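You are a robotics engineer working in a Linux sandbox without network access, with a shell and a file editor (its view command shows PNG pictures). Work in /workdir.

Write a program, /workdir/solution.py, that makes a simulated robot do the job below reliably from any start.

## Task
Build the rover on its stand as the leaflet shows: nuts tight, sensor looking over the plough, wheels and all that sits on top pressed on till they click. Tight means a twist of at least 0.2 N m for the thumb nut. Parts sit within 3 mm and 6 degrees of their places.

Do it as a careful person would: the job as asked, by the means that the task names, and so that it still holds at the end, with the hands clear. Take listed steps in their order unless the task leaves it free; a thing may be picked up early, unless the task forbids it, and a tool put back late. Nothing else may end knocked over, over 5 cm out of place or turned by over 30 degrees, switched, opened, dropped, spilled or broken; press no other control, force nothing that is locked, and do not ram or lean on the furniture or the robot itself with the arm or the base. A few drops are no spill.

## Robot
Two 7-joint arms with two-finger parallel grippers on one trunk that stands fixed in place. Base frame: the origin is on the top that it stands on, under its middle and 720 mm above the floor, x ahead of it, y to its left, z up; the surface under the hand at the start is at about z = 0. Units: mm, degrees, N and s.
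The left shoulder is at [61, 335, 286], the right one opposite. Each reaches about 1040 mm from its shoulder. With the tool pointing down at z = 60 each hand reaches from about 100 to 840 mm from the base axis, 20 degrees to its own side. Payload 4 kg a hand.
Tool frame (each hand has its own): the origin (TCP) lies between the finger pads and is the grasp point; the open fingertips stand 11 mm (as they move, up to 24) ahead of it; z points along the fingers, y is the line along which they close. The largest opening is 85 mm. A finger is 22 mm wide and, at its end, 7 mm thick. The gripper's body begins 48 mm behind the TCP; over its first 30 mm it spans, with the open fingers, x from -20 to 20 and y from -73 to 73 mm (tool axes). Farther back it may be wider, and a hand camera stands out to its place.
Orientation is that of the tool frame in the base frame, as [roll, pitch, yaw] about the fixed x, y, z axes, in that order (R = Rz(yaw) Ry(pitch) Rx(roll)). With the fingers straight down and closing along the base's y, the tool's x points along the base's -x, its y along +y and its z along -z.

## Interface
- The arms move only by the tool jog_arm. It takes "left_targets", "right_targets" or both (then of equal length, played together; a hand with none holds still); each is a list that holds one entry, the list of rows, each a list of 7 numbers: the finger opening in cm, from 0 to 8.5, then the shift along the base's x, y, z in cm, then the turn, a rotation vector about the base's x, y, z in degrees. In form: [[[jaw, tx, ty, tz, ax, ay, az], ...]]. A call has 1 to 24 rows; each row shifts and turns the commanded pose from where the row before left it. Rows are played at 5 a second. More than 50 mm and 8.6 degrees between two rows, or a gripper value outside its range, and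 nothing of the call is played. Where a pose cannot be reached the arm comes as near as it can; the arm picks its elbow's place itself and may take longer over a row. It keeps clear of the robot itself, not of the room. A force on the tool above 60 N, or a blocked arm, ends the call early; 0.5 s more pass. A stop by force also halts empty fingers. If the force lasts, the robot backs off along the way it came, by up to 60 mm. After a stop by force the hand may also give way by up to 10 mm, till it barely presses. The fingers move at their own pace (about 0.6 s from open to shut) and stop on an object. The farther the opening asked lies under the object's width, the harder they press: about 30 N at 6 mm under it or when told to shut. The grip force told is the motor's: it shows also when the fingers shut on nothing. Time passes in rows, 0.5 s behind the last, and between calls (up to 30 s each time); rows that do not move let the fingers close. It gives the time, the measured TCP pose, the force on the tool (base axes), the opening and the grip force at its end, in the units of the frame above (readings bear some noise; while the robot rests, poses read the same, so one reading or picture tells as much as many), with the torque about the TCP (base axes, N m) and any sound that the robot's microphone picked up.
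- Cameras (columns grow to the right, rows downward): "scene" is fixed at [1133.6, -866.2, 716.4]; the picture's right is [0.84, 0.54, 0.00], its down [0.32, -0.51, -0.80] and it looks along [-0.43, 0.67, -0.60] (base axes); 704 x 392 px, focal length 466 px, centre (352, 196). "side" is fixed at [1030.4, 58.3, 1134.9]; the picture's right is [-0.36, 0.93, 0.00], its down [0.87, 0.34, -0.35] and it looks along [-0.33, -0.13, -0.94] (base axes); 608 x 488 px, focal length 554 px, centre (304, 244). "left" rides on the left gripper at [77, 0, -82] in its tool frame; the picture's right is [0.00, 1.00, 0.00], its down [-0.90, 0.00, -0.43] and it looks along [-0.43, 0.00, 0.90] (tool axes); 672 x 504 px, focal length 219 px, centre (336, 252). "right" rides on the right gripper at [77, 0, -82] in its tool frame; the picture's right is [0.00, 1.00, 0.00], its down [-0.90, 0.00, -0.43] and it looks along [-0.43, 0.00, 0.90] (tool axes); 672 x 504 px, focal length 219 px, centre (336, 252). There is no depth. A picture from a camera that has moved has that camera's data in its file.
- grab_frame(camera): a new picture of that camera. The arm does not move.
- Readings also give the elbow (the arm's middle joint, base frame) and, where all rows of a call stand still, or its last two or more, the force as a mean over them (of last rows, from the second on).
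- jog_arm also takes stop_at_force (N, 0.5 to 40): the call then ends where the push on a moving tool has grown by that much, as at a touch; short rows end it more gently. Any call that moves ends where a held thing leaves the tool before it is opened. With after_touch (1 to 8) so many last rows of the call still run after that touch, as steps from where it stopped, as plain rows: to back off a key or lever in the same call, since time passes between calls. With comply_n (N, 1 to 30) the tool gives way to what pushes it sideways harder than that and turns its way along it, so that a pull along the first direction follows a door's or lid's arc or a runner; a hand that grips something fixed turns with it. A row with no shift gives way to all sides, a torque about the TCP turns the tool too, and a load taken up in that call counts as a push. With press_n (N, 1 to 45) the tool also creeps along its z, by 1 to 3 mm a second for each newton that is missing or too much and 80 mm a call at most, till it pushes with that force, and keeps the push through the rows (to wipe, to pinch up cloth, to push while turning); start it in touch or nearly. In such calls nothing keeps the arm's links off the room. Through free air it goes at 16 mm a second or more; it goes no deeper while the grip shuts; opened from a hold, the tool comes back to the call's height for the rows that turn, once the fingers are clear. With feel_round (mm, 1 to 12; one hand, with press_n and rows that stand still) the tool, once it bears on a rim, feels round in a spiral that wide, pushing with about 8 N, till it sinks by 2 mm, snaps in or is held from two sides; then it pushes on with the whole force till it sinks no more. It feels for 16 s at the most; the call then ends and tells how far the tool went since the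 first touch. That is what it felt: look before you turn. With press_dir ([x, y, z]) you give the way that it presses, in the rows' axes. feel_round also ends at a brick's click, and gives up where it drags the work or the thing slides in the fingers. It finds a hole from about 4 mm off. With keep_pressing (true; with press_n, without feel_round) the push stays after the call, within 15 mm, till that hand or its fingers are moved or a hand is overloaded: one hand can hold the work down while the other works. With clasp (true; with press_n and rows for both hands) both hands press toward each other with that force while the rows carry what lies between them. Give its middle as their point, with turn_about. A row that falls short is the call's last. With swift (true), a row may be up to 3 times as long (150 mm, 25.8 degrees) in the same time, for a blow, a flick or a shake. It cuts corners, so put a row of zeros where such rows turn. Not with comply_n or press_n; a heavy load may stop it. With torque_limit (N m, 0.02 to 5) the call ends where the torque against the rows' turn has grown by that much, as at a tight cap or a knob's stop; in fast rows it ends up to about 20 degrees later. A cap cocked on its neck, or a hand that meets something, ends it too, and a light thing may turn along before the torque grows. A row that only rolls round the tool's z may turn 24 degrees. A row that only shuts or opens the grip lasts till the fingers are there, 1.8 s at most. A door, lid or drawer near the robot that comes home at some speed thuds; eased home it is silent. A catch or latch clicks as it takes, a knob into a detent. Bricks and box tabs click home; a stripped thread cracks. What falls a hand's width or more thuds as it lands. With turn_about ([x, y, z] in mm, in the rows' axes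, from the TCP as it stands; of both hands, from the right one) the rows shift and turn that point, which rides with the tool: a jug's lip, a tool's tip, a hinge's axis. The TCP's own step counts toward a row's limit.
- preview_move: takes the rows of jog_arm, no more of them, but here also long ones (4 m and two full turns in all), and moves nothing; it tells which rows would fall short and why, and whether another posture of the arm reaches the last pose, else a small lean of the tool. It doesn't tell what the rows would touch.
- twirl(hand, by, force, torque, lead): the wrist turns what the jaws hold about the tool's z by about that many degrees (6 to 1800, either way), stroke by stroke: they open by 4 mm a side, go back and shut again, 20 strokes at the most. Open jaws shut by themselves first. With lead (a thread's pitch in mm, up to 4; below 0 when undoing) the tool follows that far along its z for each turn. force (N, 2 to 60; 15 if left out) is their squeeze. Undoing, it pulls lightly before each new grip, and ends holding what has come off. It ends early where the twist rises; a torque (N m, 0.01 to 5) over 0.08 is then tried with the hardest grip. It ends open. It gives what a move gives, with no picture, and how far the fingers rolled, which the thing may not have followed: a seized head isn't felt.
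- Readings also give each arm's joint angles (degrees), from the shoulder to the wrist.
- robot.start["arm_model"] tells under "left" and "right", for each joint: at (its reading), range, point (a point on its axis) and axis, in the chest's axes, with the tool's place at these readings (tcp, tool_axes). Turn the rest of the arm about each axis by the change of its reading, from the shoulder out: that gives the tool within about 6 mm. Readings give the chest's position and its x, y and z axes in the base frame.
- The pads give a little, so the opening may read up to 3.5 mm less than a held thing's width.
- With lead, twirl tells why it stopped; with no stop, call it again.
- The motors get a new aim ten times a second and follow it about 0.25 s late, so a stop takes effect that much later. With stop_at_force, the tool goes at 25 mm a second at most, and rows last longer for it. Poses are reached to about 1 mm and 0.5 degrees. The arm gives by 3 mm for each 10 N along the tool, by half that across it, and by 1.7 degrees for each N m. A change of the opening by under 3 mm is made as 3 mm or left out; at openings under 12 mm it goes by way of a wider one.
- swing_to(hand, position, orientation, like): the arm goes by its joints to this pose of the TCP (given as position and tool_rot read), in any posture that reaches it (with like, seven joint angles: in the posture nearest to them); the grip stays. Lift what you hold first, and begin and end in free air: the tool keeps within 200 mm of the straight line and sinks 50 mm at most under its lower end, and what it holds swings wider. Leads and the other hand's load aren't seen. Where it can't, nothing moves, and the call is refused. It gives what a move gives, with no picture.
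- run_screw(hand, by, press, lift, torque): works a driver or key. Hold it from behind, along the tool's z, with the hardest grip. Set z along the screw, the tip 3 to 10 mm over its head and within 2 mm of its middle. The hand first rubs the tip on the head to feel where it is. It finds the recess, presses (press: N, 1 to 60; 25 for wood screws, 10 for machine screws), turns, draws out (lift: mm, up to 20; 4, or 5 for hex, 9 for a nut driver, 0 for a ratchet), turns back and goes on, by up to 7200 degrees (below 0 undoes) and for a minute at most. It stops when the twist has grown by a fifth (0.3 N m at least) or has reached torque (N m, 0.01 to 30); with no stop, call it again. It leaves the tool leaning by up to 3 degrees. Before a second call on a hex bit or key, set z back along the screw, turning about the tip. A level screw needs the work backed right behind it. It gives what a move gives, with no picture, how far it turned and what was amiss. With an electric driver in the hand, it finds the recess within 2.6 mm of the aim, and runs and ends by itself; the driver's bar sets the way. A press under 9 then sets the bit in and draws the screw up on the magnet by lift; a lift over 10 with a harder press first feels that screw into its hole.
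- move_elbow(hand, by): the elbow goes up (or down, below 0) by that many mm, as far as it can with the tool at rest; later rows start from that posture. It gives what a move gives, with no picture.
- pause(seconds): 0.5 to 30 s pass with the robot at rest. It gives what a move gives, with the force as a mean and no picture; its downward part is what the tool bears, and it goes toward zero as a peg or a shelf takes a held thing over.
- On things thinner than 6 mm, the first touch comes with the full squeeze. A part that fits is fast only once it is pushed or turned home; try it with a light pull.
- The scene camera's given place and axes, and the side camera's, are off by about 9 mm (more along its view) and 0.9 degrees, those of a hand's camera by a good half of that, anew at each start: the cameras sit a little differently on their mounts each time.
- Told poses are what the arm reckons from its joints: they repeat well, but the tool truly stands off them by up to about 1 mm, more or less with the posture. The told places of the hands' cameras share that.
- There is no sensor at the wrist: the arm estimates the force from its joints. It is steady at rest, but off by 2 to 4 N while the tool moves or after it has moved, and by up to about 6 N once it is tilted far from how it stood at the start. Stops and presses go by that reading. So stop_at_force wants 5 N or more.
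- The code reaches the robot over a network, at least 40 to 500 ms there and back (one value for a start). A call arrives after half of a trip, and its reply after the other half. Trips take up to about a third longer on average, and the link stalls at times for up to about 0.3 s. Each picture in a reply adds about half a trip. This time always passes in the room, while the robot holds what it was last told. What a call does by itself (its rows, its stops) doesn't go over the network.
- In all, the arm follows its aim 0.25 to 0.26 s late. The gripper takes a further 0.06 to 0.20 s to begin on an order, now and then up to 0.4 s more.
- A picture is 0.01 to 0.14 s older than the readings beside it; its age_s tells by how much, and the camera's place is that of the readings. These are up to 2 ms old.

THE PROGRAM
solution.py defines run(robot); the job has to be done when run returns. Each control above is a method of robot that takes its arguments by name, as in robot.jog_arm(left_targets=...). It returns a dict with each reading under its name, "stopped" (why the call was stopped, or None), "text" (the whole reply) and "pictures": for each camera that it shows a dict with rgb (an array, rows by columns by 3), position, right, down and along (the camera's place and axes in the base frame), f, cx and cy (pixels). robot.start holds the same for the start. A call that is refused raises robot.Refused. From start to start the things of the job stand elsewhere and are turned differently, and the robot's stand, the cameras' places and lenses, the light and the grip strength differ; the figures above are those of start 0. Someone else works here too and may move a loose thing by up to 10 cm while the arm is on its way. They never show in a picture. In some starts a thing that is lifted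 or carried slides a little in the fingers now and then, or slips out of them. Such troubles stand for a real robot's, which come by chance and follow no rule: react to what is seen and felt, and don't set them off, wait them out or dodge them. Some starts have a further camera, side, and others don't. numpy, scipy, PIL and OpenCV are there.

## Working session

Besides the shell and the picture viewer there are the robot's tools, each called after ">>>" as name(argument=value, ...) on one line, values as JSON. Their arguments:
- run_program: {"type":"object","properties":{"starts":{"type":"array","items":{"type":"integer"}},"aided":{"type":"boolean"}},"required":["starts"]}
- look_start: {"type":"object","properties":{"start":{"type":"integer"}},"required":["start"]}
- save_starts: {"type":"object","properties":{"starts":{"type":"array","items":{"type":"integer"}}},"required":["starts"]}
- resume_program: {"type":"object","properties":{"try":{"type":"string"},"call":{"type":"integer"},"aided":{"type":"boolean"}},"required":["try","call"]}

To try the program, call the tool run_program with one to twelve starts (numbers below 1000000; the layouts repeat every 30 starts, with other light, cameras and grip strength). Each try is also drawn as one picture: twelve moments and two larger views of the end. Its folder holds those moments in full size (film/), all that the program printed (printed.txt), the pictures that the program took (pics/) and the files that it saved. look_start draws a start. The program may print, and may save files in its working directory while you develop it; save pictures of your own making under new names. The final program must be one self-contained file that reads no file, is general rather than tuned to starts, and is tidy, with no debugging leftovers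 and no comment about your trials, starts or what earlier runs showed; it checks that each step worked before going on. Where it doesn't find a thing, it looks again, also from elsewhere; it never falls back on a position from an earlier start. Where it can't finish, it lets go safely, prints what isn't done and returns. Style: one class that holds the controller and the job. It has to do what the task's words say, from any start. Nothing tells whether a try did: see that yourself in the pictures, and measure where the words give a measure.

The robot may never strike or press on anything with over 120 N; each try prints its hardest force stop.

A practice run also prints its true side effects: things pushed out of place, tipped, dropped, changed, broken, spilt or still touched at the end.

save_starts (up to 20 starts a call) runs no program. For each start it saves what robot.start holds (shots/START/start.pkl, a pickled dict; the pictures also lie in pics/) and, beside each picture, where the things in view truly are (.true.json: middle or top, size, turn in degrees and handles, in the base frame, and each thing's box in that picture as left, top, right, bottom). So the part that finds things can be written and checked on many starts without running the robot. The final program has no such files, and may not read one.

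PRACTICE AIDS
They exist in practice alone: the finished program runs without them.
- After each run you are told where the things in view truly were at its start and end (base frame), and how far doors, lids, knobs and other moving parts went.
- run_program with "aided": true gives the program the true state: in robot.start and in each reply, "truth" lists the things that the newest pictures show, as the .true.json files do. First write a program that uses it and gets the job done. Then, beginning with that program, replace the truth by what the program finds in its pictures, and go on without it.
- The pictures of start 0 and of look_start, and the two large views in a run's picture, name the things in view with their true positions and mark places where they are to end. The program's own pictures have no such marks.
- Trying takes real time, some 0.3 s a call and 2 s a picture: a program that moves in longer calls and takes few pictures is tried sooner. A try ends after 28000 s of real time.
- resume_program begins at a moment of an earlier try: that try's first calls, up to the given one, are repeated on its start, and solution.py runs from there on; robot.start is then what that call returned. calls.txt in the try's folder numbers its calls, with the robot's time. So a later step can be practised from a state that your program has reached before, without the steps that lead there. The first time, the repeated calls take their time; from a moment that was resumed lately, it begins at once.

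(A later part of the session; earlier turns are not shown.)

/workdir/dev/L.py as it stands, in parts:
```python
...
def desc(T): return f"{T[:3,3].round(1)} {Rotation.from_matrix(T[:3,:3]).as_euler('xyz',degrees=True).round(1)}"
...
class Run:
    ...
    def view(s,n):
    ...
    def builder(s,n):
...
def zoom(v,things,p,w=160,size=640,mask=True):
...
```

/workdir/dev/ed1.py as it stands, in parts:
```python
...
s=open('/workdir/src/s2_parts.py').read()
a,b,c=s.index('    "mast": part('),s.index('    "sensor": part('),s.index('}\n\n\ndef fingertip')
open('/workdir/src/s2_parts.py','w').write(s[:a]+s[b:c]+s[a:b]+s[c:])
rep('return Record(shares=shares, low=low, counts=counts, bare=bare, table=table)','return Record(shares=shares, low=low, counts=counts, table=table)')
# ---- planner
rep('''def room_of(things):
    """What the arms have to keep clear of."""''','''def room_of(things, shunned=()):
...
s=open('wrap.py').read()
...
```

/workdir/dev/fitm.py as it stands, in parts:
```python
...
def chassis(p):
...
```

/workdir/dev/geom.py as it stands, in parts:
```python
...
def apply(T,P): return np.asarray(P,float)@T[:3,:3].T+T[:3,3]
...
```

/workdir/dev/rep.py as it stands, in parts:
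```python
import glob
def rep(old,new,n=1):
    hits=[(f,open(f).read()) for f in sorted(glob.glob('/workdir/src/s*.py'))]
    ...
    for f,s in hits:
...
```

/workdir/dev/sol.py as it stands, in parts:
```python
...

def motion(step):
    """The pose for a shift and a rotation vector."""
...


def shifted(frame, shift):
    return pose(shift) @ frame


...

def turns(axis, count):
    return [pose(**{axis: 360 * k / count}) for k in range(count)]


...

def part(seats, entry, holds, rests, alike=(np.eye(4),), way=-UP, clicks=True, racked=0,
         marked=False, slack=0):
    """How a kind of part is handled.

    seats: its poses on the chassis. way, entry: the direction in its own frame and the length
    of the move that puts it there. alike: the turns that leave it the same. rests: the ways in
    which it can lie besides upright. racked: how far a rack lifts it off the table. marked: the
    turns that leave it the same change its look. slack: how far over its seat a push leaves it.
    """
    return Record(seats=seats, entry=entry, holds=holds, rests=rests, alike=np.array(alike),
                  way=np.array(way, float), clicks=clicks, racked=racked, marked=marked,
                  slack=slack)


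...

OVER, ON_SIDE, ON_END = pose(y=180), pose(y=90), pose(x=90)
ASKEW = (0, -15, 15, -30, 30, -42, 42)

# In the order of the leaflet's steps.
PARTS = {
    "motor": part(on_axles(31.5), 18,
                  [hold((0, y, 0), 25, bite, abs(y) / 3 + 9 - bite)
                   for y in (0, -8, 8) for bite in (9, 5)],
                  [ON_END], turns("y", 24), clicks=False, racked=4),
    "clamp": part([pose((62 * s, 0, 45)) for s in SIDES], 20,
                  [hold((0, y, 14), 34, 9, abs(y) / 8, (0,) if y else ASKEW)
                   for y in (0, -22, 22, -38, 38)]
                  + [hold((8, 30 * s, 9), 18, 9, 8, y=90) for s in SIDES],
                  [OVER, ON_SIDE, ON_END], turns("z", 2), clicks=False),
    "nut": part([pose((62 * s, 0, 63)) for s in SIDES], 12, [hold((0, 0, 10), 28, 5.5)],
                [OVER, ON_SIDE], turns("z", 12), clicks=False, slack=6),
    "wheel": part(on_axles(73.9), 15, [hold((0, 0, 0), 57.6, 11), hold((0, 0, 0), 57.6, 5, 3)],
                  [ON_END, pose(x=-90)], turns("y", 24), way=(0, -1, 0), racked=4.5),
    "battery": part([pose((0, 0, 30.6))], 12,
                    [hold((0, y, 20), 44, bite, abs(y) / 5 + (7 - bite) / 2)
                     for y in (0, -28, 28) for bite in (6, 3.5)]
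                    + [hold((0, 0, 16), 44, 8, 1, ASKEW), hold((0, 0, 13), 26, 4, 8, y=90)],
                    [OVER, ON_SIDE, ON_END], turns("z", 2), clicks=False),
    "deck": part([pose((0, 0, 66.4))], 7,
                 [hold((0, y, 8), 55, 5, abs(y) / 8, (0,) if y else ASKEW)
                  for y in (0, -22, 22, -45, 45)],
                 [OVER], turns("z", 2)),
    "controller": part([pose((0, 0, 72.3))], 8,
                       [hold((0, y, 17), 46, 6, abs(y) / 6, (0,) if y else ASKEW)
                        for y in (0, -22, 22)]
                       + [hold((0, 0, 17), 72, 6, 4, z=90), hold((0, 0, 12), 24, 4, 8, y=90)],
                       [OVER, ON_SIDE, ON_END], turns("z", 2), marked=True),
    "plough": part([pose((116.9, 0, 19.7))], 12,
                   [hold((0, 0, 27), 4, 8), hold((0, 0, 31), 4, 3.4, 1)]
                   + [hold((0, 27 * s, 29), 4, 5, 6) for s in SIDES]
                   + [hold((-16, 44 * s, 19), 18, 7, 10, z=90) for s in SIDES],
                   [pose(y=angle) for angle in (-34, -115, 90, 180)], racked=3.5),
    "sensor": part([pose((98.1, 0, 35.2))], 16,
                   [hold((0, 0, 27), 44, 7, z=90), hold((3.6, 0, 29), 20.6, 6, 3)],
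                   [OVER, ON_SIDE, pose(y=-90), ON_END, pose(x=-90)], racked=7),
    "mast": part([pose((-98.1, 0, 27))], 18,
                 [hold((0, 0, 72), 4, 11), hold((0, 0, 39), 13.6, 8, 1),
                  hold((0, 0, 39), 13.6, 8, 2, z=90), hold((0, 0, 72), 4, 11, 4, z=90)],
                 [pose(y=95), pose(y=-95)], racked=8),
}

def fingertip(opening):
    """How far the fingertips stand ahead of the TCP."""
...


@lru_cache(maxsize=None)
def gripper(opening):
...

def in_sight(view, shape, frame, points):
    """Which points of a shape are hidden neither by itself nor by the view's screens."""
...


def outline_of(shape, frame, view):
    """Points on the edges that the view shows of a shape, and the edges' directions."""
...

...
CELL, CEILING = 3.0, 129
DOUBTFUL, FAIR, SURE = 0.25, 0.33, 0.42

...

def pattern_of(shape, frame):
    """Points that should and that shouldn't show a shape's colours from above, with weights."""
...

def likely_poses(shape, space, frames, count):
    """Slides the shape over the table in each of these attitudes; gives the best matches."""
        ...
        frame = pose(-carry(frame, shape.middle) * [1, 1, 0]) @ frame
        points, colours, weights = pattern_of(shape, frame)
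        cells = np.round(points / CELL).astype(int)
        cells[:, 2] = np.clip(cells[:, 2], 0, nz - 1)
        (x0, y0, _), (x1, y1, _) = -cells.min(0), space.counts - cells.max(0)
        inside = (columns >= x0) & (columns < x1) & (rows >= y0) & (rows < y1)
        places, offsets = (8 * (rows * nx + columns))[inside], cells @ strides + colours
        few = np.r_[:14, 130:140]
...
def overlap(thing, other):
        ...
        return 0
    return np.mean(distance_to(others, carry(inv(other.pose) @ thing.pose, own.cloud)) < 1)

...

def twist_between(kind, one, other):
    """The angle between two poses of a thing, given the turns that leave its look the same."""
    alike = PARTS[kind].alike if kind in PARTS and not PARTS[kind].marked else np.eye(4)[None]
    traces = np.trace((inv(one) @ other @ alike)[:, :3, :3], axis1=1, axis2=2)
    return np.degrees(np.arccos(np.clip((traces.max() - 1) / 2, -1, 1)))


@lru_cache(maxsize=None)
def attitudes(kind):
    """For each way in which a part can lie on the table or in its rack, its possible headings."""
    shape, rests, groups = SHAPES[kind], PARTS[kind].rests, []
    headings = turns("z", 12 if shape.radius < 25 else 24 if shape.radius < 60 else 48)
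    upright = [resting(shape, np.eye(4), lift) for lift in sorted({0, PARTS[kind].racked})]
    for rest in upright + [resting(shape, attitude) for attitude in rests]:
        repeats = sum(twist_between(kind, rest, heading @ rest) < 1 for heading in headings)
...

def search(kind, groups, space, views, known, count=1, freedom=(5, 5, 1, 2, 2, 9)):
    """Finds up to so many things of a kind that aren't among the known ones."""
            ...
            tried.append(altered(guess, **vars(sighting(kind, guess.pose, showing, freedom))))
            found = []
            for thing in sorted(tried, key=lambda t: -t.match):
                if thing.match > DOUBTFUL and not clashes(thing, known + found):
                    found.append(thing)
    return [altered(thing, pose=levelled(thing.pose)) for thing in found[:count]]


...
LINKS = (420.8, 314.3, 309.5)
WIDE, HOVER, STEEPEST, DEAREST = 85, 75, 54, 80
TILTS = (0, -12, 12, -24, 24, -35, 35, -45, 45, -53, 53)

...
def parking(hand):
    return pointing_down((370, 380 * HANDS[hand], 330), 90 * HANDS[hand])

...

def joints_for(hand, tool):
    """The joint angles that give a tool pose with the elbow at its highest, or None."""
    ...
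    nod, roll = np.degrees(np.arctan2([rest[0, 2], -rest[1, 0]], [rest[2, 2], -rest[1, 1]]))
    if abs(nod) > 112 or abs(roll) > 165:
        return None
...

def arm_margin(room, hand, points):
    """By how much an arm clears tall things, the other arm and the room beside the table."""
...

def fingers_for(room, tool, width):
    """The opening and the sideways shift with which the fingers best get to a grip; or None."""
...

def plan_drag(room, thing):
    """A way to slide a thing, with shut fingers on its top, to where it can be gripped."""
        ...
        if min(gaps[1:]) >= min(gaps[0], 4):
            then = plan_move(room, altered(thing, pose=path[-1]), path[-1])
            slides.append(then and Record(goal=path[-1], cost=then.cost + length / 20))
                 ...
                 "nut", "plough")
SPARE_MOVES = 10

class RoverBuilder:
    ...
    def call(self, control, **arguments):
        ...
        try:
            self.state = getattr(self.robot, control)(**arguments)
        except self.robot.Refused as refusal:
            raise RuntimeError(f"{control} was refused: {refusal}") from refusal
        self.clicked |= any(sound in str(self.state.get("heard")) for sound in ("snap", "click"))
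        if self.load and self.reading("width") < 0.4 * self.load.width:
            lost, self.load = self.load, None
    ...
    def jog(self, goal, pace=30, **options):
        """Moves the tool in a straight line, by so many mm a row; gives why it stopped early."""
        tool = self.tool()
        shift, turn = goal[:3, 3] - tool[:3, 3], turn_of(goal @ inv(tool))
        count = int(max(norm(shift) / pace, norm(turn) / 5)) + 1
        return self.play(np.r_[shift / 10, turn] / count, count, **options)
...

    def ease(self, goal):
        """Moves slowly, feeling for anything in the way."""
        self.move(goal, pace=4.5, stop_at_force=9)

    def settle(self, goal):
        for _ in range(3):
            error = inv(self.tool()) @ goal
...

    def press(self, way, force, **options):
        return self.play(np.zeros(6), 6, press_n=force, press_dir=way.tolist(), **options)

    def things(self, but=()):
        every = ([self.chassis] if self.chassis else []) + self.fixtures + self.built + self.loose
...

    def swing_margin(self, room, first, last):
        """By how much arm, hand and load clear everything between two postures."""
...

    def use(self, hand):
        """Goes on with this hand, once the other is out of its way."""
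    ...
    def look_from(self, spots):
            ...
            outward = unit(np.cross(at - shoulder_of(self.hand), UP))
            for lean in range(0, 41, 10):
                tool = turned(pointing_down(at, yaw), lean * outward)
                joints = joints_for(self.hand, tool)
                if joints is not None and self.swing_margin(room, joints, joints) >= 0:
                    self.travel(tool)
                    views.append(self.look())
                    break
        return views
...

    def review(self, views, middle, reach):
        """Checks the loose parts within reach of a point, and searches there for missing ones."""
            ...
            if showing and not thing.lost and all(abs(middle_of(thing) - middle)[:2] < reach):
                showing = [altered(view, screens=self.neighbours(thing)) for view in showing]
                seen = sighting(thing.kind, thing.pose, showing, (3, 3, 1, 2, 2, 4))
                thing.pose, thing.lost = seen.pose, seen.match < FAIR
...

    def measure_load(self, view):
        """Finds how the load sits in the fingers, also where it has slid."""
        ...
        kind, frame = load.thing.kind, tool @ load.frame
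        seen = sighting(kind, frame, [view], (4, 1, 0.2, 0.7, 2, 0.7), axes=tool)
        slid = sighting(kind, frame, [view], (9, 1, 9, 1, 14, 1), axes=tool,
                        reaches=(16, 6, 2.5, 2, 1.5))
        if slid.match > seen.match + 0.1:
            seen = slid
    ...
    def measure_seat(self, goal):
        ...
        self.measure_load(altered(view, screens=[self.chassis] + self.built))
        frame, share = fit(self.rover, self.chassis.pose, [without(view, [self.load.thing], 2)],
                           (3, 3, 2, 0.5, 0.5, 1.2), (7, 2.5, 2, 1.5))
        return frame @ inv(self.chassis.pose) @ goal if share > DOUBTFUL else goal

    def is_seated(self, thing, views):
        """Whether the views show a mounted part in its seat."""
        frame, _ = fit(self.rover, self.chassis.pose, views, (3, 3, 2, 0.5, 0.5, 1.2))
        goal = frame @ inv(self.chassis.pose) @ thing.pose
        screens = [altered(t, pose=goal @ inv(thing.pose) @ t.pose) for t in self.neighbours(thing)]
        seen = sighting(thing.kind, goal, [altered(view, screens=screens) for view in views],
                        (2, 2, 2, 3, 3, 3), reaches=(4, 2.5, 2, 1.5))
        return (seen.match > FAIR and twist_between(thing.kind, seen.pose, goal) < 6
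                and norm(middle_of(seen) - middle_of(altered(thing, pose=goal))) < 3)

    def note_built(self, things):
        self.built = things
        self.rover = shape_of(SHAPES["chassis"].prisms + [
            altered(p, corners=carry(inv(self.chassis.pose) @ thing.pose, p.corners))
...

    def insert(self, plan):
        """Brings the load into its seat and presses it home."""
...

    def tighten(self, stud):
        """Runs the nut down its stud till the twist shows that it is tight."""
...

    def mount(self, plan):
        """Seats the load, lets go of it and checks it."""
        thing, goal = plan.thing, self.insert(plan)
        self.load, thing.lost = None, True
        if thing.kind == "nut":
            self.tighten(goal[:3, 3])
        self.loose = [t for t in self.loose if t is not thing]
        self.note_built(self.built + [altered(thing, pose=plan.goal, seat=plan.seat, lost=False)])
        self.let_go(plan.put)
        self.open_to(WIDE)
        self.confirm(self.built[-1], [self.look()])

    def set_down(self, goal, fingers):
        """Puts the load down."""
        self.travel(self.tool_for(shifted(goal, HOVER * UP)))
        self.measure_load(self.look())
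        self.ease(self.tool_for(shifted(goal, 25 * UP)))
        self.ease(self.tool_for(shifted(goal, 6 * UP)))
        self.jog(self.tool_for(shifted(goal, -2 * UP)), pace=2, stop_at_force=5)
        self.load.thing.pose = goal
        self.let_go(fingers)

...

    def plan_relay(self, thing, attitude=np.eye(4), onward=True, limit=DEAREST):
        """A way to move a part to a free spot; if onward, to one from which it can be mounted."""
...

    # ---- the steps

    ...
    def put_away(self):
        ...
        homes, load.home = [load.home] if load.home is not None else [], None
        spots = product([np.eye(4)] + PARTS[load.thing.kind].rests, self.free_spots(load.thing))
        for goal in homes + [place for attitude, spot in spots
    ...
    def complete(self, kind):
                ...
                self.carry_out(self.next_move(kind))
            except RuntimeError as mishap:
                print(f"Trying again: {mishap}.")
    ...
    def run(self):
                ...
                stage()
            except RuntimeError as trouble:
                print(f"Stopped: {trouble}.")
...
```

```bash
cd /workdir; cp -r src /workdir/tmp/src_run15; cat > dev/ed2.py <<'E'
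from rep import *
# ---- parts
rep('''def part(seats, entry, holds, rests, alike=(np.eye(4),), way=-UP, clicks=True, racked=0,
         marked=False, slack=0):''','''def part(seats, entry, holds, rests, alike=(UPRIGHT,), way=-UP, clicks=True, racked=0,
         marked=False, slack=0, tipping=()):''')
rep('''    of the move that puts it there. alike: the turns that leave it the same. rests: the ways in
    which it can lie besides upright. racked: how far a rack lifts it off the table. marked: the
    turns that leave it the same change its look. slack: how far over its seat a push leaves it.
''','''    of the move that puts it there. rests: the ways in which it can lie, the handiest first.
    tipping: attitudes from which it tips into the first rest. alike: the turns that leave it the
    same. marked: those turns change its look. racked: how far a rack lifts it off the table.
    slack: how far over its seat a push leaves it.
''')
rep('''                  slack=slack)''','''                  slack=slack, tipping=list(tipping))''')
rep('''OVER, ON_SIDE, ON_END = pose(y=180), pose(y=90), pose(x=90)
ASKEW = (0, -15, 15, -30, 30, -42, 42)

''','')
rep('''def turns(axis, count):''','''UPRIGHT, OVER, ON_SIDE, ON_END = pose(), pose(y=180), pose(y=90), pose(x=90)
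ASKEW = (0, -15, 15, -30, 30, -42, 42)


def turns(axis, count):''')
rep('''}


UPRIGHT,''','''}
UPRIGHT,''')
block('PARTS = {','def fingertip','''PARTS = {
    "motor": part(on_axles(31.5), 18,
                  [hold((0, y, 0), 25, bite, abs(y) / 3 + 9 - bite)
                   for y in (0, -8, 8) for bite in (9, 5)],
                  [UPRIGHT, ON_END], turns("y", 24), clicks=False, racked=4),
    "clamp": part([pose((62 * s, 0, 45)) for s in SIDES], 20,
                  [hold((0, y, 14), 34, 9, abs(y) / 8, (0,) if y else ASKEW)
                   for y in (0, -22, 22, -38, 38)]
                  + [hold((8, 30 * s, 9), 18, 9, 8, y=90) for s in SIDES],
                  [UPRIGHT, ON_END, ON_SIDE, OVER], turns("z", 2), clicks=False,
                  tipping=[pose(x=64), pose(y=40)]),
    "nut": part([pose((62 * s, 0, 63)) for s in SIDES], 12, [hold((0, 0, 10), 28, 5.5)],
                [UPRIGHT, pose(y=37), ON_SIDE, OVER], turns("z", 12), clicks=False, slack=6),
    "wheel": part(on_axles(73.9), 15, [hold((0, 0, 0), 57.6, 11), hold((0, 0, 0), 57.6, 5, 3)],
                  [UPRIGHT, ON_END, pose(x=-90)], turns("y", 24), way=(0, -1, 0), racked=4.5),
    "battery": part([pose((0, 0, 30.6))], 12,
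                    [hold((0, y, 20), 44, bite, abs(y) / 5 + (7 - bite) / 2)
                     for y in (0, -28, 28) for bite in (6, 3.5)]
                    + [hold((0, 0, 16), 44, 8, 1, ASKEW), hold((8, 0, 13), 26, 4, 8, y=90)],
                    [UPRIGHT, ON_END, ON_SIDE, OVER], turns("z", 2), clicks=False,
                    tipping=[pose(x=64), pose(y=45)]),
    "deck": part([pose((0, 0, 66.4))], 7,
                 [hold((0, y, 8), 55, 5, abs(y) / 8, (0,) if y else ASKEW)
                  for y in (0, -22, 22, -45, 45)] + [hold((18, 0, 7), 14, 4, 8, y=90)],
                 [UPRIGHT, pose(y=86), OVER], turns("z", 2),
                 tipping=[pose(y=45), pose(x=64), pose(x=78)]),
    "controller": part([pose((0, 0, 72.3))], 8,
                       [hold((0, y, 17), 46, 6, abs(y) / 6, (0,) if y else ASKEW)
                        for y in (0, -22, 22)]
                       + [hold((0, 0, 17), 72, 6, 4, z=90), hold((8, 0, 12), 24, 4, 8, y=90)],
                       [UPRIGHT, ON_END, ON_SIDE, OVER], turns("z", 2), marked=True,
                       tipping=[pose(y=45)]),
    "plough": part([pose((116.9, 0, 19.7))], 12,
                   [hold((0, 0, 27), 4, 8), hold((0, 0, 31), 4, 3.4, 1),
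                    hold((0, 0, 17.2), 34.4, 6, 10, y=90)]
                   + [hold((0, 27 * s, 29), 4, 5, 6) for s in SIDES]
                   + [hold((-16, 44 * s, 19), 18, 7, 10, z=90) for s in SIDES],
                   [pose(y=angle) for angle in (-34, -90, 90, -154)], racked=3.5,
                   tipping=[UPRIGHT, pose(y=-65)]),
    "sensor": part([pose((98.1, 0, 35.2))], 16,
                   [hold((0, 0, 27), 44, 7, z=90), hold((3.6, 0, 29), 20.6, 6, 3)],
                   [pose(y=57), pose(y=-90), ON_SIDE, ON_END, pose(x=-90), pose(y=153), OVER],
                   racked=7),
    "mast": part([pose((-98.1, 0, 27))], 18,
                 [hold((0, 0, 72), 4, 11), hold((0, 0, 39), 13.6, 8, 1),
                  hold((0, 0, 39), 13.6, 8, 2, z=90), hold((0, 0, 72), 4, 11, 4, z=90)],
                 [pose(y=94), pose(y=-94)], racked=8),
}


''')
# ---- vision
block('def in_sight(','def outline_of','''def unexplained(view, things):
    """The view without the colours that these things account for."""
    tints = tints_of(view).copy()
    for colour in range(ANY):
        mask = np.ones_like(view.open)
        for thing in things:
            blot(view, mask, [p for p in SHAPES[thing.kind].prisms if colour in (p.colour, METAL)
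                              or colour <= PALE and p.colour >= METAL], thing.pose, 1)
        tints[..., colour] *= mask
    return altered(view, tints=[tints])


def in_sight(view, shape, frame, points):
    """Which points of a shape are hidden neither by itself nor by the view's screens."""
    shown = sample(view.open, project(view, carry(frame, points))) > 0
    for screen, place in [(shape, frame)] + [(SHAPES[s.kind], s.pose) for s in view.screens]:
        apart = norm(carry(place, screen.middle) - carry(frame, shape.middle))
        if apart < shape.radius + screen.radius + 60:
            shown[shown] = ~hidden_by(screen, carry(inv(place), view.pose[:3, 3]),
                                      carry(inv(place) @ frame, points[shown]))
    return shown


''')
block('def pattern_of(','def likely_poses','''def probes_of(shape, chance):
    """Points just inside and well outside of a shape's skin, picked by their chance."""
    chance = chance * (shape.colours != ANY)
    chance /= np.sqrt(np.bincount(shape.colours, chance) + 1e-9)[shape.colours]
    picks = np.searchsorted(np.cumsum(chance), np.arange(1, 131) * 0.618034 % 1 * chance.sum())
    outside = shape.points[picks] + 8 * shape.normals[picks]
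    outside += 3 * unit(outside - shape.middle)
    free = distance_to(shape, outside) > 5
    every = np.r_[picks, picks[free]]
    return Record(points=np.vstack([shape.points[picks] - shape.normals[picks], outside[free]]),
                  colours=shape.colours[every], normals=shape.normals[every],
                  weights=np.r_[np.full(130, 1 / 130), np.full(free.sum(), -0.7 / free.sum())])


''')
rep('''        points, colours, weights = pattern_of(shape, frame)
        cells = np.round(points / CELL).astype(int)
''','''        probes = probes_of(shape, np.clip(shape.normals @ frame[2, :3] + 0.35, 0, 1)
                           * (carry(frame, shape.points)[:, 2] < CEILING))
        cells, weights = np.round(carry(frame, probes.points) / CELL).astype(int), probes.weights
''')
rep('cells @ strides + colours','cells @ strides + probes.colours')
block('def twist_between(','@lru_cache','''def twist_between(kind, one, other):
    """The angle between poses of a thing, given the turns that leave its look the same."""
    alike = PARTS[kind].alike if kind in PARTS and not PARTS[kind].marked else UPRIGHT[None]
    traces = np.einsum("...ij,kji->...k", one[:3, :3].T @ other[..., :3, :3], alike[:, :3, :3])
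    return np.degrees(np.arccos(np.clip((traces.max(-1) - 1) / 2, -1, 1)))


def tilts_from_rests(kind, frame):
    """By how many degrees a part at a pose is tipped out of each of its rests."""
    ups = (frame @ PARTS[kind].alike)[:, 2, :3]
    return [angle_between(ups, rest[2, :3]).min() for rest in PARTS[kind].rests]


''')
rep('''    shape, rests, groups = SHAPES[kind], PARTS[kind].rests, []''','''    shape, traits, groups = SHAPES[kind], PARTS[kind], []''')
rep('''    upright = [resting(shape, np.eye(4), lift) for lift in sorted({0, PARTS[kind].racked})]
    for rest in upright + [resting(shape, attitude) for attitude in rests]:''','''    racked = [resting(shape, UPRIGHT, traits.racked)] if traits.racked else []
    for rest in racked + [resting(shape, attitude) for attitude in traits.rests]:''')
rep('''            found = []
            for thing in sorted(tried, key=lambda t: -t.match):
                if thing.match > DOUBTFUL and not clashes(thing, known + found):
                    found.append(thing)
    return [altered(thing, pose=levelled(thing.pose)) for thing in found[:count]]
''','''            found = likeliest(tried, known)
    return found[:count]


def colour_merits(probes, space, frames):
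    """How well a shape's probes suit the colours, for each of many poses."""
    points = frames[:, :3, :3] @ probes.points.T + frames[:, :3, 3:]
    cells = np.round((points.swapaxes(1, 2) - space.low) / CELL).astype(int)
    x, y, z = np.moveaxis(cells.clip(0, space.counts - 1), 2, 0)
    shares, upward = space.shares[z, y, x, probes.colours] / 255, frames[:, 2, :3] @ probes.normals.T
    inner = np.clip(upward + 0.5, 0.05, 1) * (probes.weights > 0)
    outer = (1.05 - abs(upward)) * (probes.weights < 0)
    return np.average(shares ** 2, 1, inner) - 0.7 * np.average(shares ** 2, 1, outer)


def tumbled_poses(kind, space, count):
    """Different poses, in any attitude and at any height, that suit the colours."""
    shape, rng = SHAPES[kind], np.random.default_rng(0)
    probes = probes_of(shape, np.ones(len(shape.points)))
    frames = []
    for colour in np.setdiff1d(probes.colours, [METAL]):
        odds = np.cumsum((space.shares[..., colour] * space.table / 255) ** 6)
        cells = np.searchsorted(odds, rng.random(5000) * odds[-1])
        cells = np.transpose(np.unravel_index(cells, space.counts[::-1]))[:, ::-1]
        anchors = rng.choice(shape.points[shape.colours == colour], 5000)
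        turn = Rotation.from_quat(rng.normal(size=(5000, 4)))
        frames.append(motion(np.c_[space.low + CELL * cells - turn.apply(anchors),
                                   turn.as_rotvec(degrees=True)]))
    frames, middle = np.vstack(frames), pose(shape.middle)
    for spread, survivors in ((6, 60), (5, 50), (4, 40), (3, 30), (2, 30), (1, 30), (0, count)):
        sunk = (frames[:, 2, :3] @ shape.corners.T).min(1) + frames[:, 2, 3]
        frames[:, 2, 3] -= np.minimum(sunk, 0)
        merits, places, kept = colour_merits(probes, space, frames), frames @ middle[:, 3], []
        for _ in range(survivors):
            best = merits.argmax()
            kept.append(frames[best])
            merits[(norm(places - places[best], axis=1) < shape.radius / 2 + 5)
                   & (twist_between(kind, frames[best], frames) < 30)] = -1
        steps = rng.normal(size=(survivors, 100, 6)) * np.repeat([1, 80 / shape.radius], 3)
        steps *= np.linspace(0, spread, 100)[:, None]
        frames = np.vstack(np.array(kept)[:, None] @ middle @ motion(steps) @ inv(middle))
    return kept


def search_tumbled(kind, space, views, known):
    """Sightings of a part that may lean on something or lie on top of it."""
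    found = [Record(kind=kind, pose=frame) for frame in tumbled_poses(kind, space, 20)]
    for count, shift in ((20, 5), (8, 4), (4, 2)):
        freedom = np.repeat([shift, 90 * shift / SHAPES[kind].radius], 3)
        showing = [(t, nearest_views(views, middle_of(t))) for t in found if not clashes(t, known)]
        found = sorted((sighting(kind, t.pose, near, freedom) for t, near in showing[:count]
                        if near), key=lambda t: -t.match)
    return found
''')
rep('''def search(kind, groups''','''def likeliest(sightings, known):
    """Of some sightings, the best that leave room for each other and for the known things."""
    found = []
    for thing in sorted(sightings, key=lambda t: -t.match):
        if thing.match > DOUBTFUL and not clashes(thing, known + found):
            found.append(altered(thing, pose=levelled(thing.pose)))
    return found


def search(kind, groups''')
block('def motion(step):','def shifted','''def motion(steps):
    """The pose for a shift and a rotation vector, or the poses for an array of them."""
    frames = np.tile(np.eye(4), (*steps.shape[:-1], 1, 1))
    turn = Rotation.from_rotvec(steps[..., 3:6].reshape(-1, 3), degrees=True)
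    frames[..., :3, :3] = turn.as_matrix().reshape(*steps.shape[:-1], 3, 3)
    frames[..., :3, 3] = steps[..., :3]
    return frames


''')
E
cd dev; python ed2.py; cat > t15.py <<'E'
from L import *
R=Run('015_start10'); print([v['n'] for v in R.views if 590<v['n']<700])
R2=Run('014_start7'); print([v['n'] for v in R2.views][-30:]); print([k for k,c in R2.cks])
E
python t15.py; grep -n ">>>" ../runs/014_start7/log.txt | head -5;  grep swing_to ../runs/015_start27/calls.txt | sed -n 20,23p | cut -c1-150; sed -n 183,200p ../runs/015_start27/calls.txt | cut -c1-80
```

```text
[597, 601, 603, 605, 607, 609, 611, 613, 615, 618, 620, 622, 624, 626, 628, 630, 632, 634, 636, 638, 640, 643, 645, 647, 649, 651, 655, 659, 661, 663, 667, 671, 673, 675, 679, 683, 685, 687, 690, 694, 696, 698]
[503, 515, 518, 524, 528, 531, 542, 545, 551, 555, 559, 569, 572, 578, 582, 585, 597, 606, 618, 621, 627, 629, 632, 638, 640, 643, 649, 651, 654, 660]
[24, 75, 104, 131, 159, 187, 213, 248, 267, 303, 331, 388, 423, 451, 471, 499, 528, 555, 582, 601]
154:>>> 334 wheel: the wheel isn't where it was
293:>>> 661 plough: the plough doesn't go into its seat
294:>>> 661 built 15 t 1670.4 real 1719 cpu 90 MB 358
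77 203.4 s swing_to
79 217.1 s swing_to
92 235.0 s swing_to
107 277.7 s swing_to
183 411.9 s jog_arm
184 412.2 s grab_frame
185 413.9 s jog_arm
186 417.7 s jog_arm
187 418.7 s jog_arm
188 419.6 s jog_arm
189 420.6 s jog_arm
190 422.0 s jog_arm
191 423.1 s jog_arm
192 424.7 s jog_arm
193 425.9 s jog_arm
194 428.8 s swing_to
195 429.1 s grab_frame
196 430.4 s jog_arm
197 433.0 s jog_arm
198 433.3 s grab_frame
199 434.7 s jog_arm
200 435.7 s jog_arm
```

```bash
cd /workdir; cat > dev/ed3.py <<'E'
from rep import *
rep('''    return np.mean(distance_to(others, carry(inv(other.pose) @ thing.pose, own.cloud)) < 1)''',
'''    gaps = distance_to(others, carry(inv(other.pose) @ thing.pose, own.cloud))
    return np.mean(gaps < (-1 if other.kind == "chassis" else 1))''')
rep('''WIDE, HOVER, STEEPEST, DEAREST = 85, 75, 54, 80
TILTS = (0, -12, 12, -24, 24, -35, 35, -45, 45, -53, 53)''','''WIDE, HOVER, STEEPEST, DEAREST = 85, 75, 62, 100
TILTS = (0, -12, 12, -24, 24, -33, 33, -40, 40, -47, 47, -54, 54, -61, 61)''')
rep('pointing_down((370, 380 * HANDS[hand], 330)','pointing_down((310, 385 * HANDS[hand], 450)')
rep('''    if abs(nod) > 112 or abs(roll) > 165:''','''    if abs(nod) > 112 or abs(roll) > 165 or abs(nod) < 12:''')
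block('def arm_margin(','def fingers_for','''def arm_margins(room, hand, points):
    """By how much an arm clears tall things, the other arm and the room beside the table."""
    return [cdist(points[:-2], room.tall).min(initial=999) - 62,
            cdist(points, room.arms[OTHER[hand]]).min() - 210,
            points[:, 1].min() - room.sides[0], room.sides[1] - points[:, 1].max()]


def reach_for(room, hand, tool):
    """The posture in which a hand works at a tool pose, with its cost; or None."""
    postures = [joints_for(hand, shifted(tool, HOVER * way)) for way in (0, UP, -tool[:3, 2])]
    if any(joints is None for joints in postures) or np.ptp(postures, axis=0).max() > 80:
        return None
    joints = postures[0]
    margin = np.min([arm_margins(room, hand, arm_of(hand, each)[0]) for each in postures[::2]])
    cost = (5 * ramp(norm(wrist_of(hand, tool)), 680, 724) + 2 * ramp(abs(joints[5]), 25, 12)
            + 10 * ramp(margin, 35, 0) ** 2
            + 9 * sum(norm((tool - other) * [50, 50, 50, 1]) < 12 for other in room.shunned))
    return Record(joints=joints, cost=cost) if margin > 0 else None


''')
# ---- moving
block('    def ease(self','    def settle','''    def ease(self, goal):
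        """Moves slowly, feeling for anything in the way; a single touch may be a false reading."""
        if self.jog(goal, pace=4.5, stop_at_force=9):
            self.move(goal, pace=3, stop_at_force=9)

''')
block('    def press(self','    def things','')
block('    def swing_margin','    def use(','''    def margins(self, room, joints):
        """By how much hand and load, and then the arm, clear everything in a posture."""
        points, tool = arm_of(self.hand, joints)
        bodies = [(gripper(round(float(self.reading("width")))), tool)]
        if self.load:
            bodies.append((SHAPES[self.load.thing.kind], tool @ self.load.frame))
        gap = min(min(gap_to(shape, carry(inv(frame), room.cloud), 25) - 20,
                      carry(frame, shape.corners)[:, 2].min() - 75) for shape, frame in bodies)
        return np.r_[gap, arm_margins(room, self.hand, points)]

    def route_to(self, goal):
        """The lowest swing to a pose that clears everything, or all but does; else None."""
        room, routes = room_of(self.things([self.load and self.load.thing])), []
        idle = OTHER[self.hand]
        room.arms[idle] = arm_of(idle, self.reading("joint angles", idle))[0]
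        now, usual = self.reading("joint angles"), joints_for(self.hand, self.tool())
        granted = np.r_[0, np.minimum(self.margins(room, now)[1:], 0)]
        for height in (0, 120, 150, 180, 220, 270, 330, 400):
            ends = [self.raised(frame, height) for frame in (self.tool(), goal)]
            first, last = (joints_for(self.hand, frame) for frame in ends)
            if last is None:
                continue
            steady = first is not None and usual is not None and max(abs(first - usual)) < 60
            first = now + first - usual if steady else now
            path = np.linspace(first, last, int(max(abs(last - first)) / 3) + 2)
            margin = np.min([self.margins(room, joints) - granted for joints in path])
            routes.append(Record(ends=ends, path=path, cost=round(-margin)))
            if margin >= 0:
                break
        return cheapest(route for route in routes if route.cost < 15)

    def swing(self, route):
        """Rises and swings along a route; where the swing is refused, the tool traces it."""
        start, goal = route.ends
        if norm(start - self.tool()) > 1:
            self.move(start)
        angles = Rotation.from_matrix(goal[:3, :3]).as_euler("xyz", degrees=True)
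        try:
            self.call("swing_to", hand=self.hand, position=goal[:3, 3].tolist(),
                      orientation=angles.tolist(), like=route.path[-1].tolist())
        except self.robot.Refused:
            for joints in route.path[::-5][::-1]:
                self.move(arm_of(self.hand, joints)[1])
        if norm((goal - self.tool()) * [100, 100, 100, 1]) > 15:
            raise RuntimeError(f"the {self.hand} arm fell short in its swing")

    def travel(self, goal):
        """Brings the hand to a pose, or above it as far as the things on the way demand."""
        route = self.route_to(goal)
        if not route:
            self.jog(upright(self.raised(self.tool(), 300), 0.3))
            self.jog(self.raised(upright(self.tool()), 300))
            route = self.route_to(goal)
        if not route:
            raise RuntimeError(f"the {self.hand} hand can't get there")
        self.swing(route)

''')
rep('''        try:
            self.state = getattr(self.robot, control)(**arguments)
        except self.robot.Refused as refusal:
            raise RuntimeError(f"{control} was refused: {refusal}") from refusal
''','''        self.state = getattr(self.robot, control)(**arguments)
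''')
rep('''            except RuntimeError as mishap:''','''            except (RuntimeError, self.robot.Refused) as mishap:''')
rep('''            except RuntimeError as trouble:''','''            except (RuntimeError, self.robot.Refused) as trouble:''')
rep('''def joints_for(hand''','''def upright(tool, share=1):
    """The tool, with a share of its lean taken out."""
    return turned(tool, share * lean_of(tool) * unit(np.cross(tool[:3, 2], -UP)))


def joints_for(hand''')
rep('''        tool = self.tool()
        upright = turned(tool, np.degrees(np.cross(tool[:3, 2], -UP)))
        self.settle(shifted(upright, (stud - tool[:3, 3]) * [1, 1, 0]))''','''        self.settle(shifted(upright(self.tool()), (stud - self.tool()[:3, 3]) * [1, 1, 0]))''')
# ---- looking
rep('''            for lean in range(0, 41, 10):
                tool = turned(pointing_down(at, yaw), lean * outward)
                joints = joints_for(self.hand, tool)
                if joints is not None and self.swing_margin(room, joints, joints) >= 0:
                    self.travel(tool)
                    views.append(self.look())
                    break''','''            for rise, lean in product((0, 60), range(0, 41, 10)):
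                tool = turned(pointing_down(at + rise * UP, yaw), lean * outward)
                joints = joints_for(self.hand, tool)
                clear = joints is not None and self.margins(room, joints).min() >= 0
                route = clear and self.route_to(tool)
                if route:
                    self.swing(route)
                    views.append(self.look())
                    break''')
block('    def review(self','    def measure_load','''    def screens(self, *but):
        """The things that are known well enough to tell what they hide."""
        return [t for t in self.things(but) if "rack" not in t.kind]

    def spot(self, kind, frame, views, *but):
        """A sighting of a part near a pose at which it is expected, in a list."""
        showing = [altered(view, screens=self.screens(*but))
                   for view in nearest_views(views, carry(frame, SHAPES[kind].middle))]
        return [sighting(kind, frame, showing, (3, 3, 1.5, 2, 2, 4))] if showing else []

    def review(self, views, middle, reach, trusted):
        """Checks the loose parts within reach of a point, and searches there for missing ones.

        A part that isn't surely seen counts as lost, but marks where to look more closely;
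        within the trusted distance a fair sighting will do.
        """
        for thing in self.loose:
            if not thing.lost and all(abs(middle_of(thing) - middle)[:2] < reach):
                for seen in self.spot(thing.kind, thing.pose, views, thing):
                    thing.pose, thing.lost = levelled(seen.pose), seen.match < FAIR
        views = [without(v, [t for t in self.fixtures if t.kind == "leaflet"]) for v in views]
        for kind in filter(self.missing, EASIEST_FIRST):
            known = self.screens()
            rest = [unexplained(altered(view, screens=known), known) for view in views]
            space = colour_space(rest, middle, np.add(reach, 80))
            found = search(kind, attitudes(kind), space, rest, known, self.missing(kind))
            found += [altered(t, match=0.88 * t.match)
                      for t in search_tumbled(kind, space, rest, known)]
            for seat in self.free_seats(kind):
                found += [t for t in self.spot(kind, self.chassis.pose @ seat, rest)
                          if t.match > SURE]
            for thing in likeliest(found, [])[:self.missing(kind)]:
                near = norm((middle_of(thing) - middle)[:2]) < trusted
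                self.loose.append(altered(thing, lost=thing.match < (FAIR if near else CERTAIN)))
        self.loose = [t for t in self.loose if not t.lost or self.missing(t.kind)]

    def look_around(self, point, height):
        """Views of a place from all sides."""
        if norm((point - shoulder_of(self.hand))[:2]) > 650:
            self.use("left" if point[1] > 0 else "right")
        self.open_to(WIDE)
        yaws = HANDS[self.hand] * np.array([-20, 65, 150, 235])
        places = [carry(pointing_down((*point[:2], height), yaw), (50, 0, 0)) for yaw in yaws]
        return self.look_from(zip(np.maximum(places, [380, -np.inf, 0]), yaws))

    def recover_missing(self, kind):
        """Looks for missing parts where they were last or seem to be, and all over the table."""
        middle, visited = self.chassis.pose[:3, 3], []
        for rise in (None, 0, 30):
            if rise is not None and self.missing(kind):
                seen = self.survey(middle[1], rise)
                self.review(seen["left"] + seen["right"], middle, (330, 600), 0)
            for _ in range(3):
                hints = [middle_of(t) * [1, 1, 0] for t in self.loose if t.lost and t.kind == kind]
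                for hint in [h for h in hints if all(norm(h - v) > 60 for v in visited)][-1:]:
                    visited.append(hint)
                    self.review(self.look_around(hint, 140), hint, (150, 150), 70)
        self.loose = [t for t in self.loose if not t.lost or t.kind != kind]

''')
rep('DOUBTFUL, FAIR, SURE = 0.25, 0.33, 0.42','DOUBTFUL, FAIR, SURE, CERTAIN = 0.25, 0.33, 0.42, 0.55')
rep('(4, 1, 0.2, 0.7, 2, 0.7)','(4, 1, 0.7, 0.7, 2, 0.7)')
rep('slid.match > seen.match + 0.1','slid.match > seen.match + 0.08')
block('    def is_seated','    def note_built','''    def is_seated(self, thing, views):
        """Whether the views show a mounted part in its seat; one that is fast can't be off a bit."""
        frame, _ = fit(self.rover, self.chassis.pose, views, (4, 4, 3, 1.5, 1, 1.5))
        change = frame @ inv(self.chassis.pose)
        screens = [altered(t, pose=change @ t.pose) for t in self.screens(thing)]
        wanted, scope = altered(thing, pose=change @ thing.pose), 2.5 if thing.fast else 1
        seen = sighting(thing.kind, wanted.pose, [altered(view, screens=screens) for view in views],
                        (2, 2, 2, 3, 3, 3), reaches=(4, 2.5, 2, 1.5))
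        return (seen.match > (DOUBTFUL if thing.fast else FAIR)
                and twist_between(thing.kind, seen.pose, wanted.pose) < 6 * scope
                and norm(middle_of(seen) - middle_of(wanted)) < 3 * scope)

''')
rep('screens=self.neighbours(thing))\n        seen = sighting(thing.kind, thing.pose, [view]','screens=self.screens(thing))\n        seen = sighting(thing.kind, thing.pose, [view]')
block('    def insert(self','    def tighten','''    def push_home(self, way, idle):
        """Pushes the load straight on, ever harder, till it clicks; then takes the push off.

        The arm bends aside under a push, so each step also undoes the drift and the side force.
        idle is the force that was read in free air.
        """
        start, sent = self.tool(), np.zeros(6)
        for _ in range(16):
            tool, force = self.tool(), self.reading("force") - idle
            if self.clicked or -force @ way > FIRM or (tool - start)[:3, 3] @ way > 14:
                break
            aside = (start - tool)[:3, 3] + 0.15 * force
            step = np.r_[(aside + (2.5 - aside @ way) * way) / 10, turn_of(start @ inv(tool))]
            self.play(step, 1)
            sent += step
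        self.play((np.r_[(self.tool() - start)[:3, 3] / 10, 0, 0, 0] - sent) / 5, 5)

    def insert(self, plan):
        """Brings the load into its seat and presses it home; gives whether it is home.

        If not, it has at least gone in so far that it stays there.
        """
        def shortfall():
            return (goal - self.tool() @ self.load.frame)[:3, 3] @ way - traits.slack

        traits, self.clicked = PARTS[plan.thing.kind], False
        way = (self.chassis.pose @ plan.seat)[:3, :3] @ traits.way
        ahead = -(traits.entry + 5) * way
        self.travel(self.tool_for(shifted(plan.goal, ahead + 40 * UP)))
        for attempt in range(3):
            entry = self.tool_for(shifted(self.measure_seat(plan.goal), ahead))
            self.move(shifted(entry, max(0, min(40, self.tool()[2, 3] - entry[2, 3])) * UP))
            self.ease(entry)
            goal = self.measure_seat(plan.goal)
            self.settle(self.tool_for(shifted(goal, ahead)))
            idle = self.reading("force")
            self.jog(self.tool_for(shifted(goal, 2 * way)), pace=2, stop_at_force=6)
            if not self.clicked and (attempt or shortfall() > (3 if traits.clicks else 1.5)):
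                self.play(np.zeros(6), 6, press_n=12, press_dir=way.tolist(), feel_round=3)
            entered = shortfall() < 0.7 * traits.entry
            if traits.clicks and entered and not self.clicked:
                self.push_home(way, idle)
            if traits.clicks and self.clicked:
                return True
            error = norm((self.measure_seat(plan.goal) - self.load.thing.pose)[:3, 3])
            if not traits.clicks and error < 3 + traits.slack:
                return True
            if traits.clicks and attempt and way[2] < -0.9 and error < 0.7 * traits.entry:
                return self.clicked
            self.jog(shifted(self.tool(), -2 * way), pace=1)
            if traits.clicks and self.clicked:
                return True
            self.move(shifted(self.tool(), ahead), pace=8)
        raise RuntimeError(f"the {plan.thing.kind} doesn't go into its seat")

''')
rep('SPARE_MOVES = 10','SPARE_MOVES, FIRM = 14, 33')
rep('''        frame, share = fit(self.rover, self.chassis.pose, [without(view, [self.load.thing], 2)],
                           (3, 3, 2, 0.5, 0.5, 1.2), (7, 2.5, 2, 1.5))
        return frame @ inv(self.chassis.pose) @ goal if share > DOUBTFUL else goal
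''','''        frame, share = fit(self.rover, self.chassis.pose, [without(view, [self.load.thing], 2)],
                           (3, 3, 2, 0.5, 0.5, 1.2), (7, 2.5, 2, 1.5))
        self.load.goal = frame @ inv(self.chassis.pose) @ goal if share > DOUBTFUL else goal
        return self.load.goal
''')
block('    def mount(self','    def set_down','''    def mount(self, plan):
        """Seats the load, lets go of it and checks it."""
        thing, home = plan.thing, self.insert(plan)
        goal, self.load, thing.lost = self.load.goal, None, True
        if not home:
            self.let_go(plan.put)
            raise RuntimeError(f"the {thing.kind} needs another grip to be pressed home")
        if thing.kind == "nut":
            self.tighten(goal[:3, 3])
        self.loose = [t for t in self.loose if t is not thing]
        mounted = altered(thing, pose=plan.goal, seat=plan.seat, lost=False,
                          fast=PARTS[thing.kind].clicks or thing.kind == "nut")
        self.note_built(self.built + [mounted])
        self.let_go(plan.put)
        self.open_to(WIDE)
        self.confirm(mounted, [self.look()])

''')
rep('''        self.load.thing.pose = goal
        self.let_go(fingers)''','''        thing = self.load.thing
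        thing.pose, thing.lost = goal, min(tilts_from_rests(thing.kind, goal)) > 3
        self.let_go(fingers)''')
block('    def plan_relay(self','    # ---- the steps','''    def plan_chain(self, thing, attitudes, spot, room, limit):
        """The first of the moves that take a part through some attitudes at a spot, or None."""
        if attitudes[0] is MOUNTED:
            return self.plan_mount(thing, room, limit)
        best = None
        for goal in self.places_at(spot, room, thing.kind, attitudes[0]):
            plan = plan_move(room, thing, goal, limit=limit)
            if plan and attitudes[1:]:
                then = self.plan_chain(altered(thing, pose=goal), attitudes[1:], spot, room,
                                       limit - plan.cost)
                plan = then and altered(plan, cost=plan.cost + then.cost)
            if plan:
                best, limit = plan, plan.cost
        return best

    def plan_relay(self, thing, *attitudes, limit=DEAREST):
        """A move to a free spot, into the first attitude, from where the others can follow."""
        room, best = self.room(thing), None
        for count, spot in enumerate(self.free_spots(thing) if grippable(room, thing) else ()):
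            best = self.plan_chain(thing, attitudes, spot, room, best.cost if best else limit) or best
            if best and best.cost < 16 + 8 * count:
                break
        return best

    def helpful_moves(self, thing):
        """Tries moves that clear the way for a part, turn it the right way up or draw it out."""
        blocking = min((self.in_the_way(thing, s) for s in self.free_seats(thing.kind)), key=len)
        near = [t for t in self.loose if t is not thing and not t.lost
                and min(norm(middle_of(t) - middle_of(by)) for by in (thing, self.chassis)) < 220]
        free = grippable(self.room(thing), thing)
        blocking += [t for t in near if (self.plan_mount(thing, self.room(thing, t)) if free
                                         else grippable(self.room(thing, t), thing))]
        rests, rank = PARTS[thing.kind].rests, np.argmin(tilts_from_rests(thing.kind, thing.pose))
        better = rests[:1] + PARTS[thing.kind].tipping + rests[1:rank] if rank else []
        for other in blocking:
            rest = PARTS[other.kind].rests[np.argmin(tilts_from_rests(other.kind, other.pose))]
            yield self.plan_relay(other, rest, MOUNTED) or self.plan_relay(other, rest)
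        for attitude in better:
            yield self.plan_relay(thing, attitude)
        for attitude in better + [MOUNTED]:
            yield self.plan_relay(thing, rests[rank], attitude)
        for other in ([] if free else [thing]) + blocking:
            yield plan_drag(self.room(other), other)
        yield self.plan_relay(thing, rests[rank])

    def next_move(self, kind):
        """The move that mounts a part of this kind, or one that makes that possible."""
        parts = [t for t in self.loose if t.kind == kind and not t.lost]
        plan = cheapest(self.plan_mount(thing, self.room(thing)) for thing in parts)
        if not plan or plan.cost > 25:
            limit, rest = plan.cost - 4 if plan else DEAREST, PARTS[kind].rests[0]
            plan = cheapest(self.plan_relay(t, rest, MOUNTED, limit=limit) for t in parts) or plan
        for thing in parts:
            plan = plan or next(filter(None, self.helpful_moves(thing)), None)
        if not plan:
            for thing in parts:
                thing.lost = True
            raise RuntimeError(f"no {kind} is within reach" if parts else f"no {kind} was found")
        return plan

''')
rep('SPARE_MOVES, FIRM = 14, 33','SPARE_MOVES, FIRM = 14, 33\nMOUNTED = "mounted"')
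rep('''def plan_drag(room''','''def grippable(room, thing):
    return plan_move(room, thing, thing.pose)


def plan_drag(room''')
rep('then = plan_move(room, altered(thing, pose=path[-1]), path[-1])','then = grippable(room, altered(thing, pose=path[-1]))')
rep('product([np.eye(4)] + PARTS[load.thing.kind].rests,','product(PARTS[load.thing.kind].rests,')
E
cd dev; python ed3.py; cat > t15.py <<'E'
from L import *
def test(run,ck,ns,kind,point=None):
    R=Run(run); b=R.builder(ck); views=[R.view(n) for n in ns]
    th=[t for t in b.loose if t.kind==kind]
    t=min(th,key=lambda t:norm(middle_of(t)[:2]-views[0].tool[:2,3])); t.lost=True; point=middle_of(t)*[1,1,0]
    known=b.screens(); t0=time.time()
    rest=[unexplained(altered(v,screens=known),known) for v in views]; space=colour_space(rest,point,(230,230)); t1=time.time()
    f=search(kind,attitudes(kind),space,rest,known,1); t2=time.time(); g=search_tumbled(kind,space,rest,known); t3=time.time()
    print(kind,f'{t1-t0:.1f} {t2-t1:.1f} {t3-t2:.1f}s'); 
    for x in f: print('  rest',round(x.match,2),desc(x.pose))
    for x in g: print('  tumb',round(x.match,2),desc(x.pose),x.pose[2,:3])
    return [zoom(v,[(kind,g[0].pose)],middle_of(g[0]),120,360) for v in views]
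sheet(test('015_start10',663,[659,661,663],'sensor')+test('015_start10',756,[694,696,698],'sensor'),3)
print([v['n'] for v in Run('014_start7').views if 330<v['n']<392])
E
python t15.py
```

```text
sensor 0.2 1.6 1.6s
  rest 0.62 [424.2 125.    2. ] [  0.2  57.4 134.9]
  tumb 0.39 [415.  133.5  -5.6] [  1.6  14.3 135.9] [-0.25  0.03  0.97]
  tumb 0.39 [414.3 134.2  -6.5] [  1.6  12.8 135.7] [-0.22  0.03  0.97]
  tumb 0.3 [406.8 143.5  43.9] [-178.9   12.4  135.3] [-0.22 -0.02 -0.98]
  tumb 0.29 [406.7 143.6  44.4] [-178.6   13.1  135.4] [-0.23 -0.02 -0.97]
sensor 0.2 1.5 1.6s
  rest 0.64 [424.4 125.1   1.7] [ -0.6  57.2 134.2]
  tumb 0.64 [424.4 125.1   1.5] [ -1.3  57.5 133.5] [-0.84 -0.01  0.54]
  tumb 0.49 [392.3 157.1  29.8] [178.3  58.  133. ] [-0.85  0.02 -0.53]
  tumb 0.43 [390.9 158.5   6.2] [ -4.8  67.9 -49.5] [-0.93 -0.03  0.37]
  tumb 0.37 [414.3 134.4  -4. ] [  2.    9.7 135.1] [-0.17  0.03  0.99]
[331, 334, 338, 340, 342, 344, 346, 348, 350, 352, 355, 357, 359, 361, 363, 365, 367, 369, 371, 373, 375, 377, 380, 382, 384, 386, 388, 391]
```

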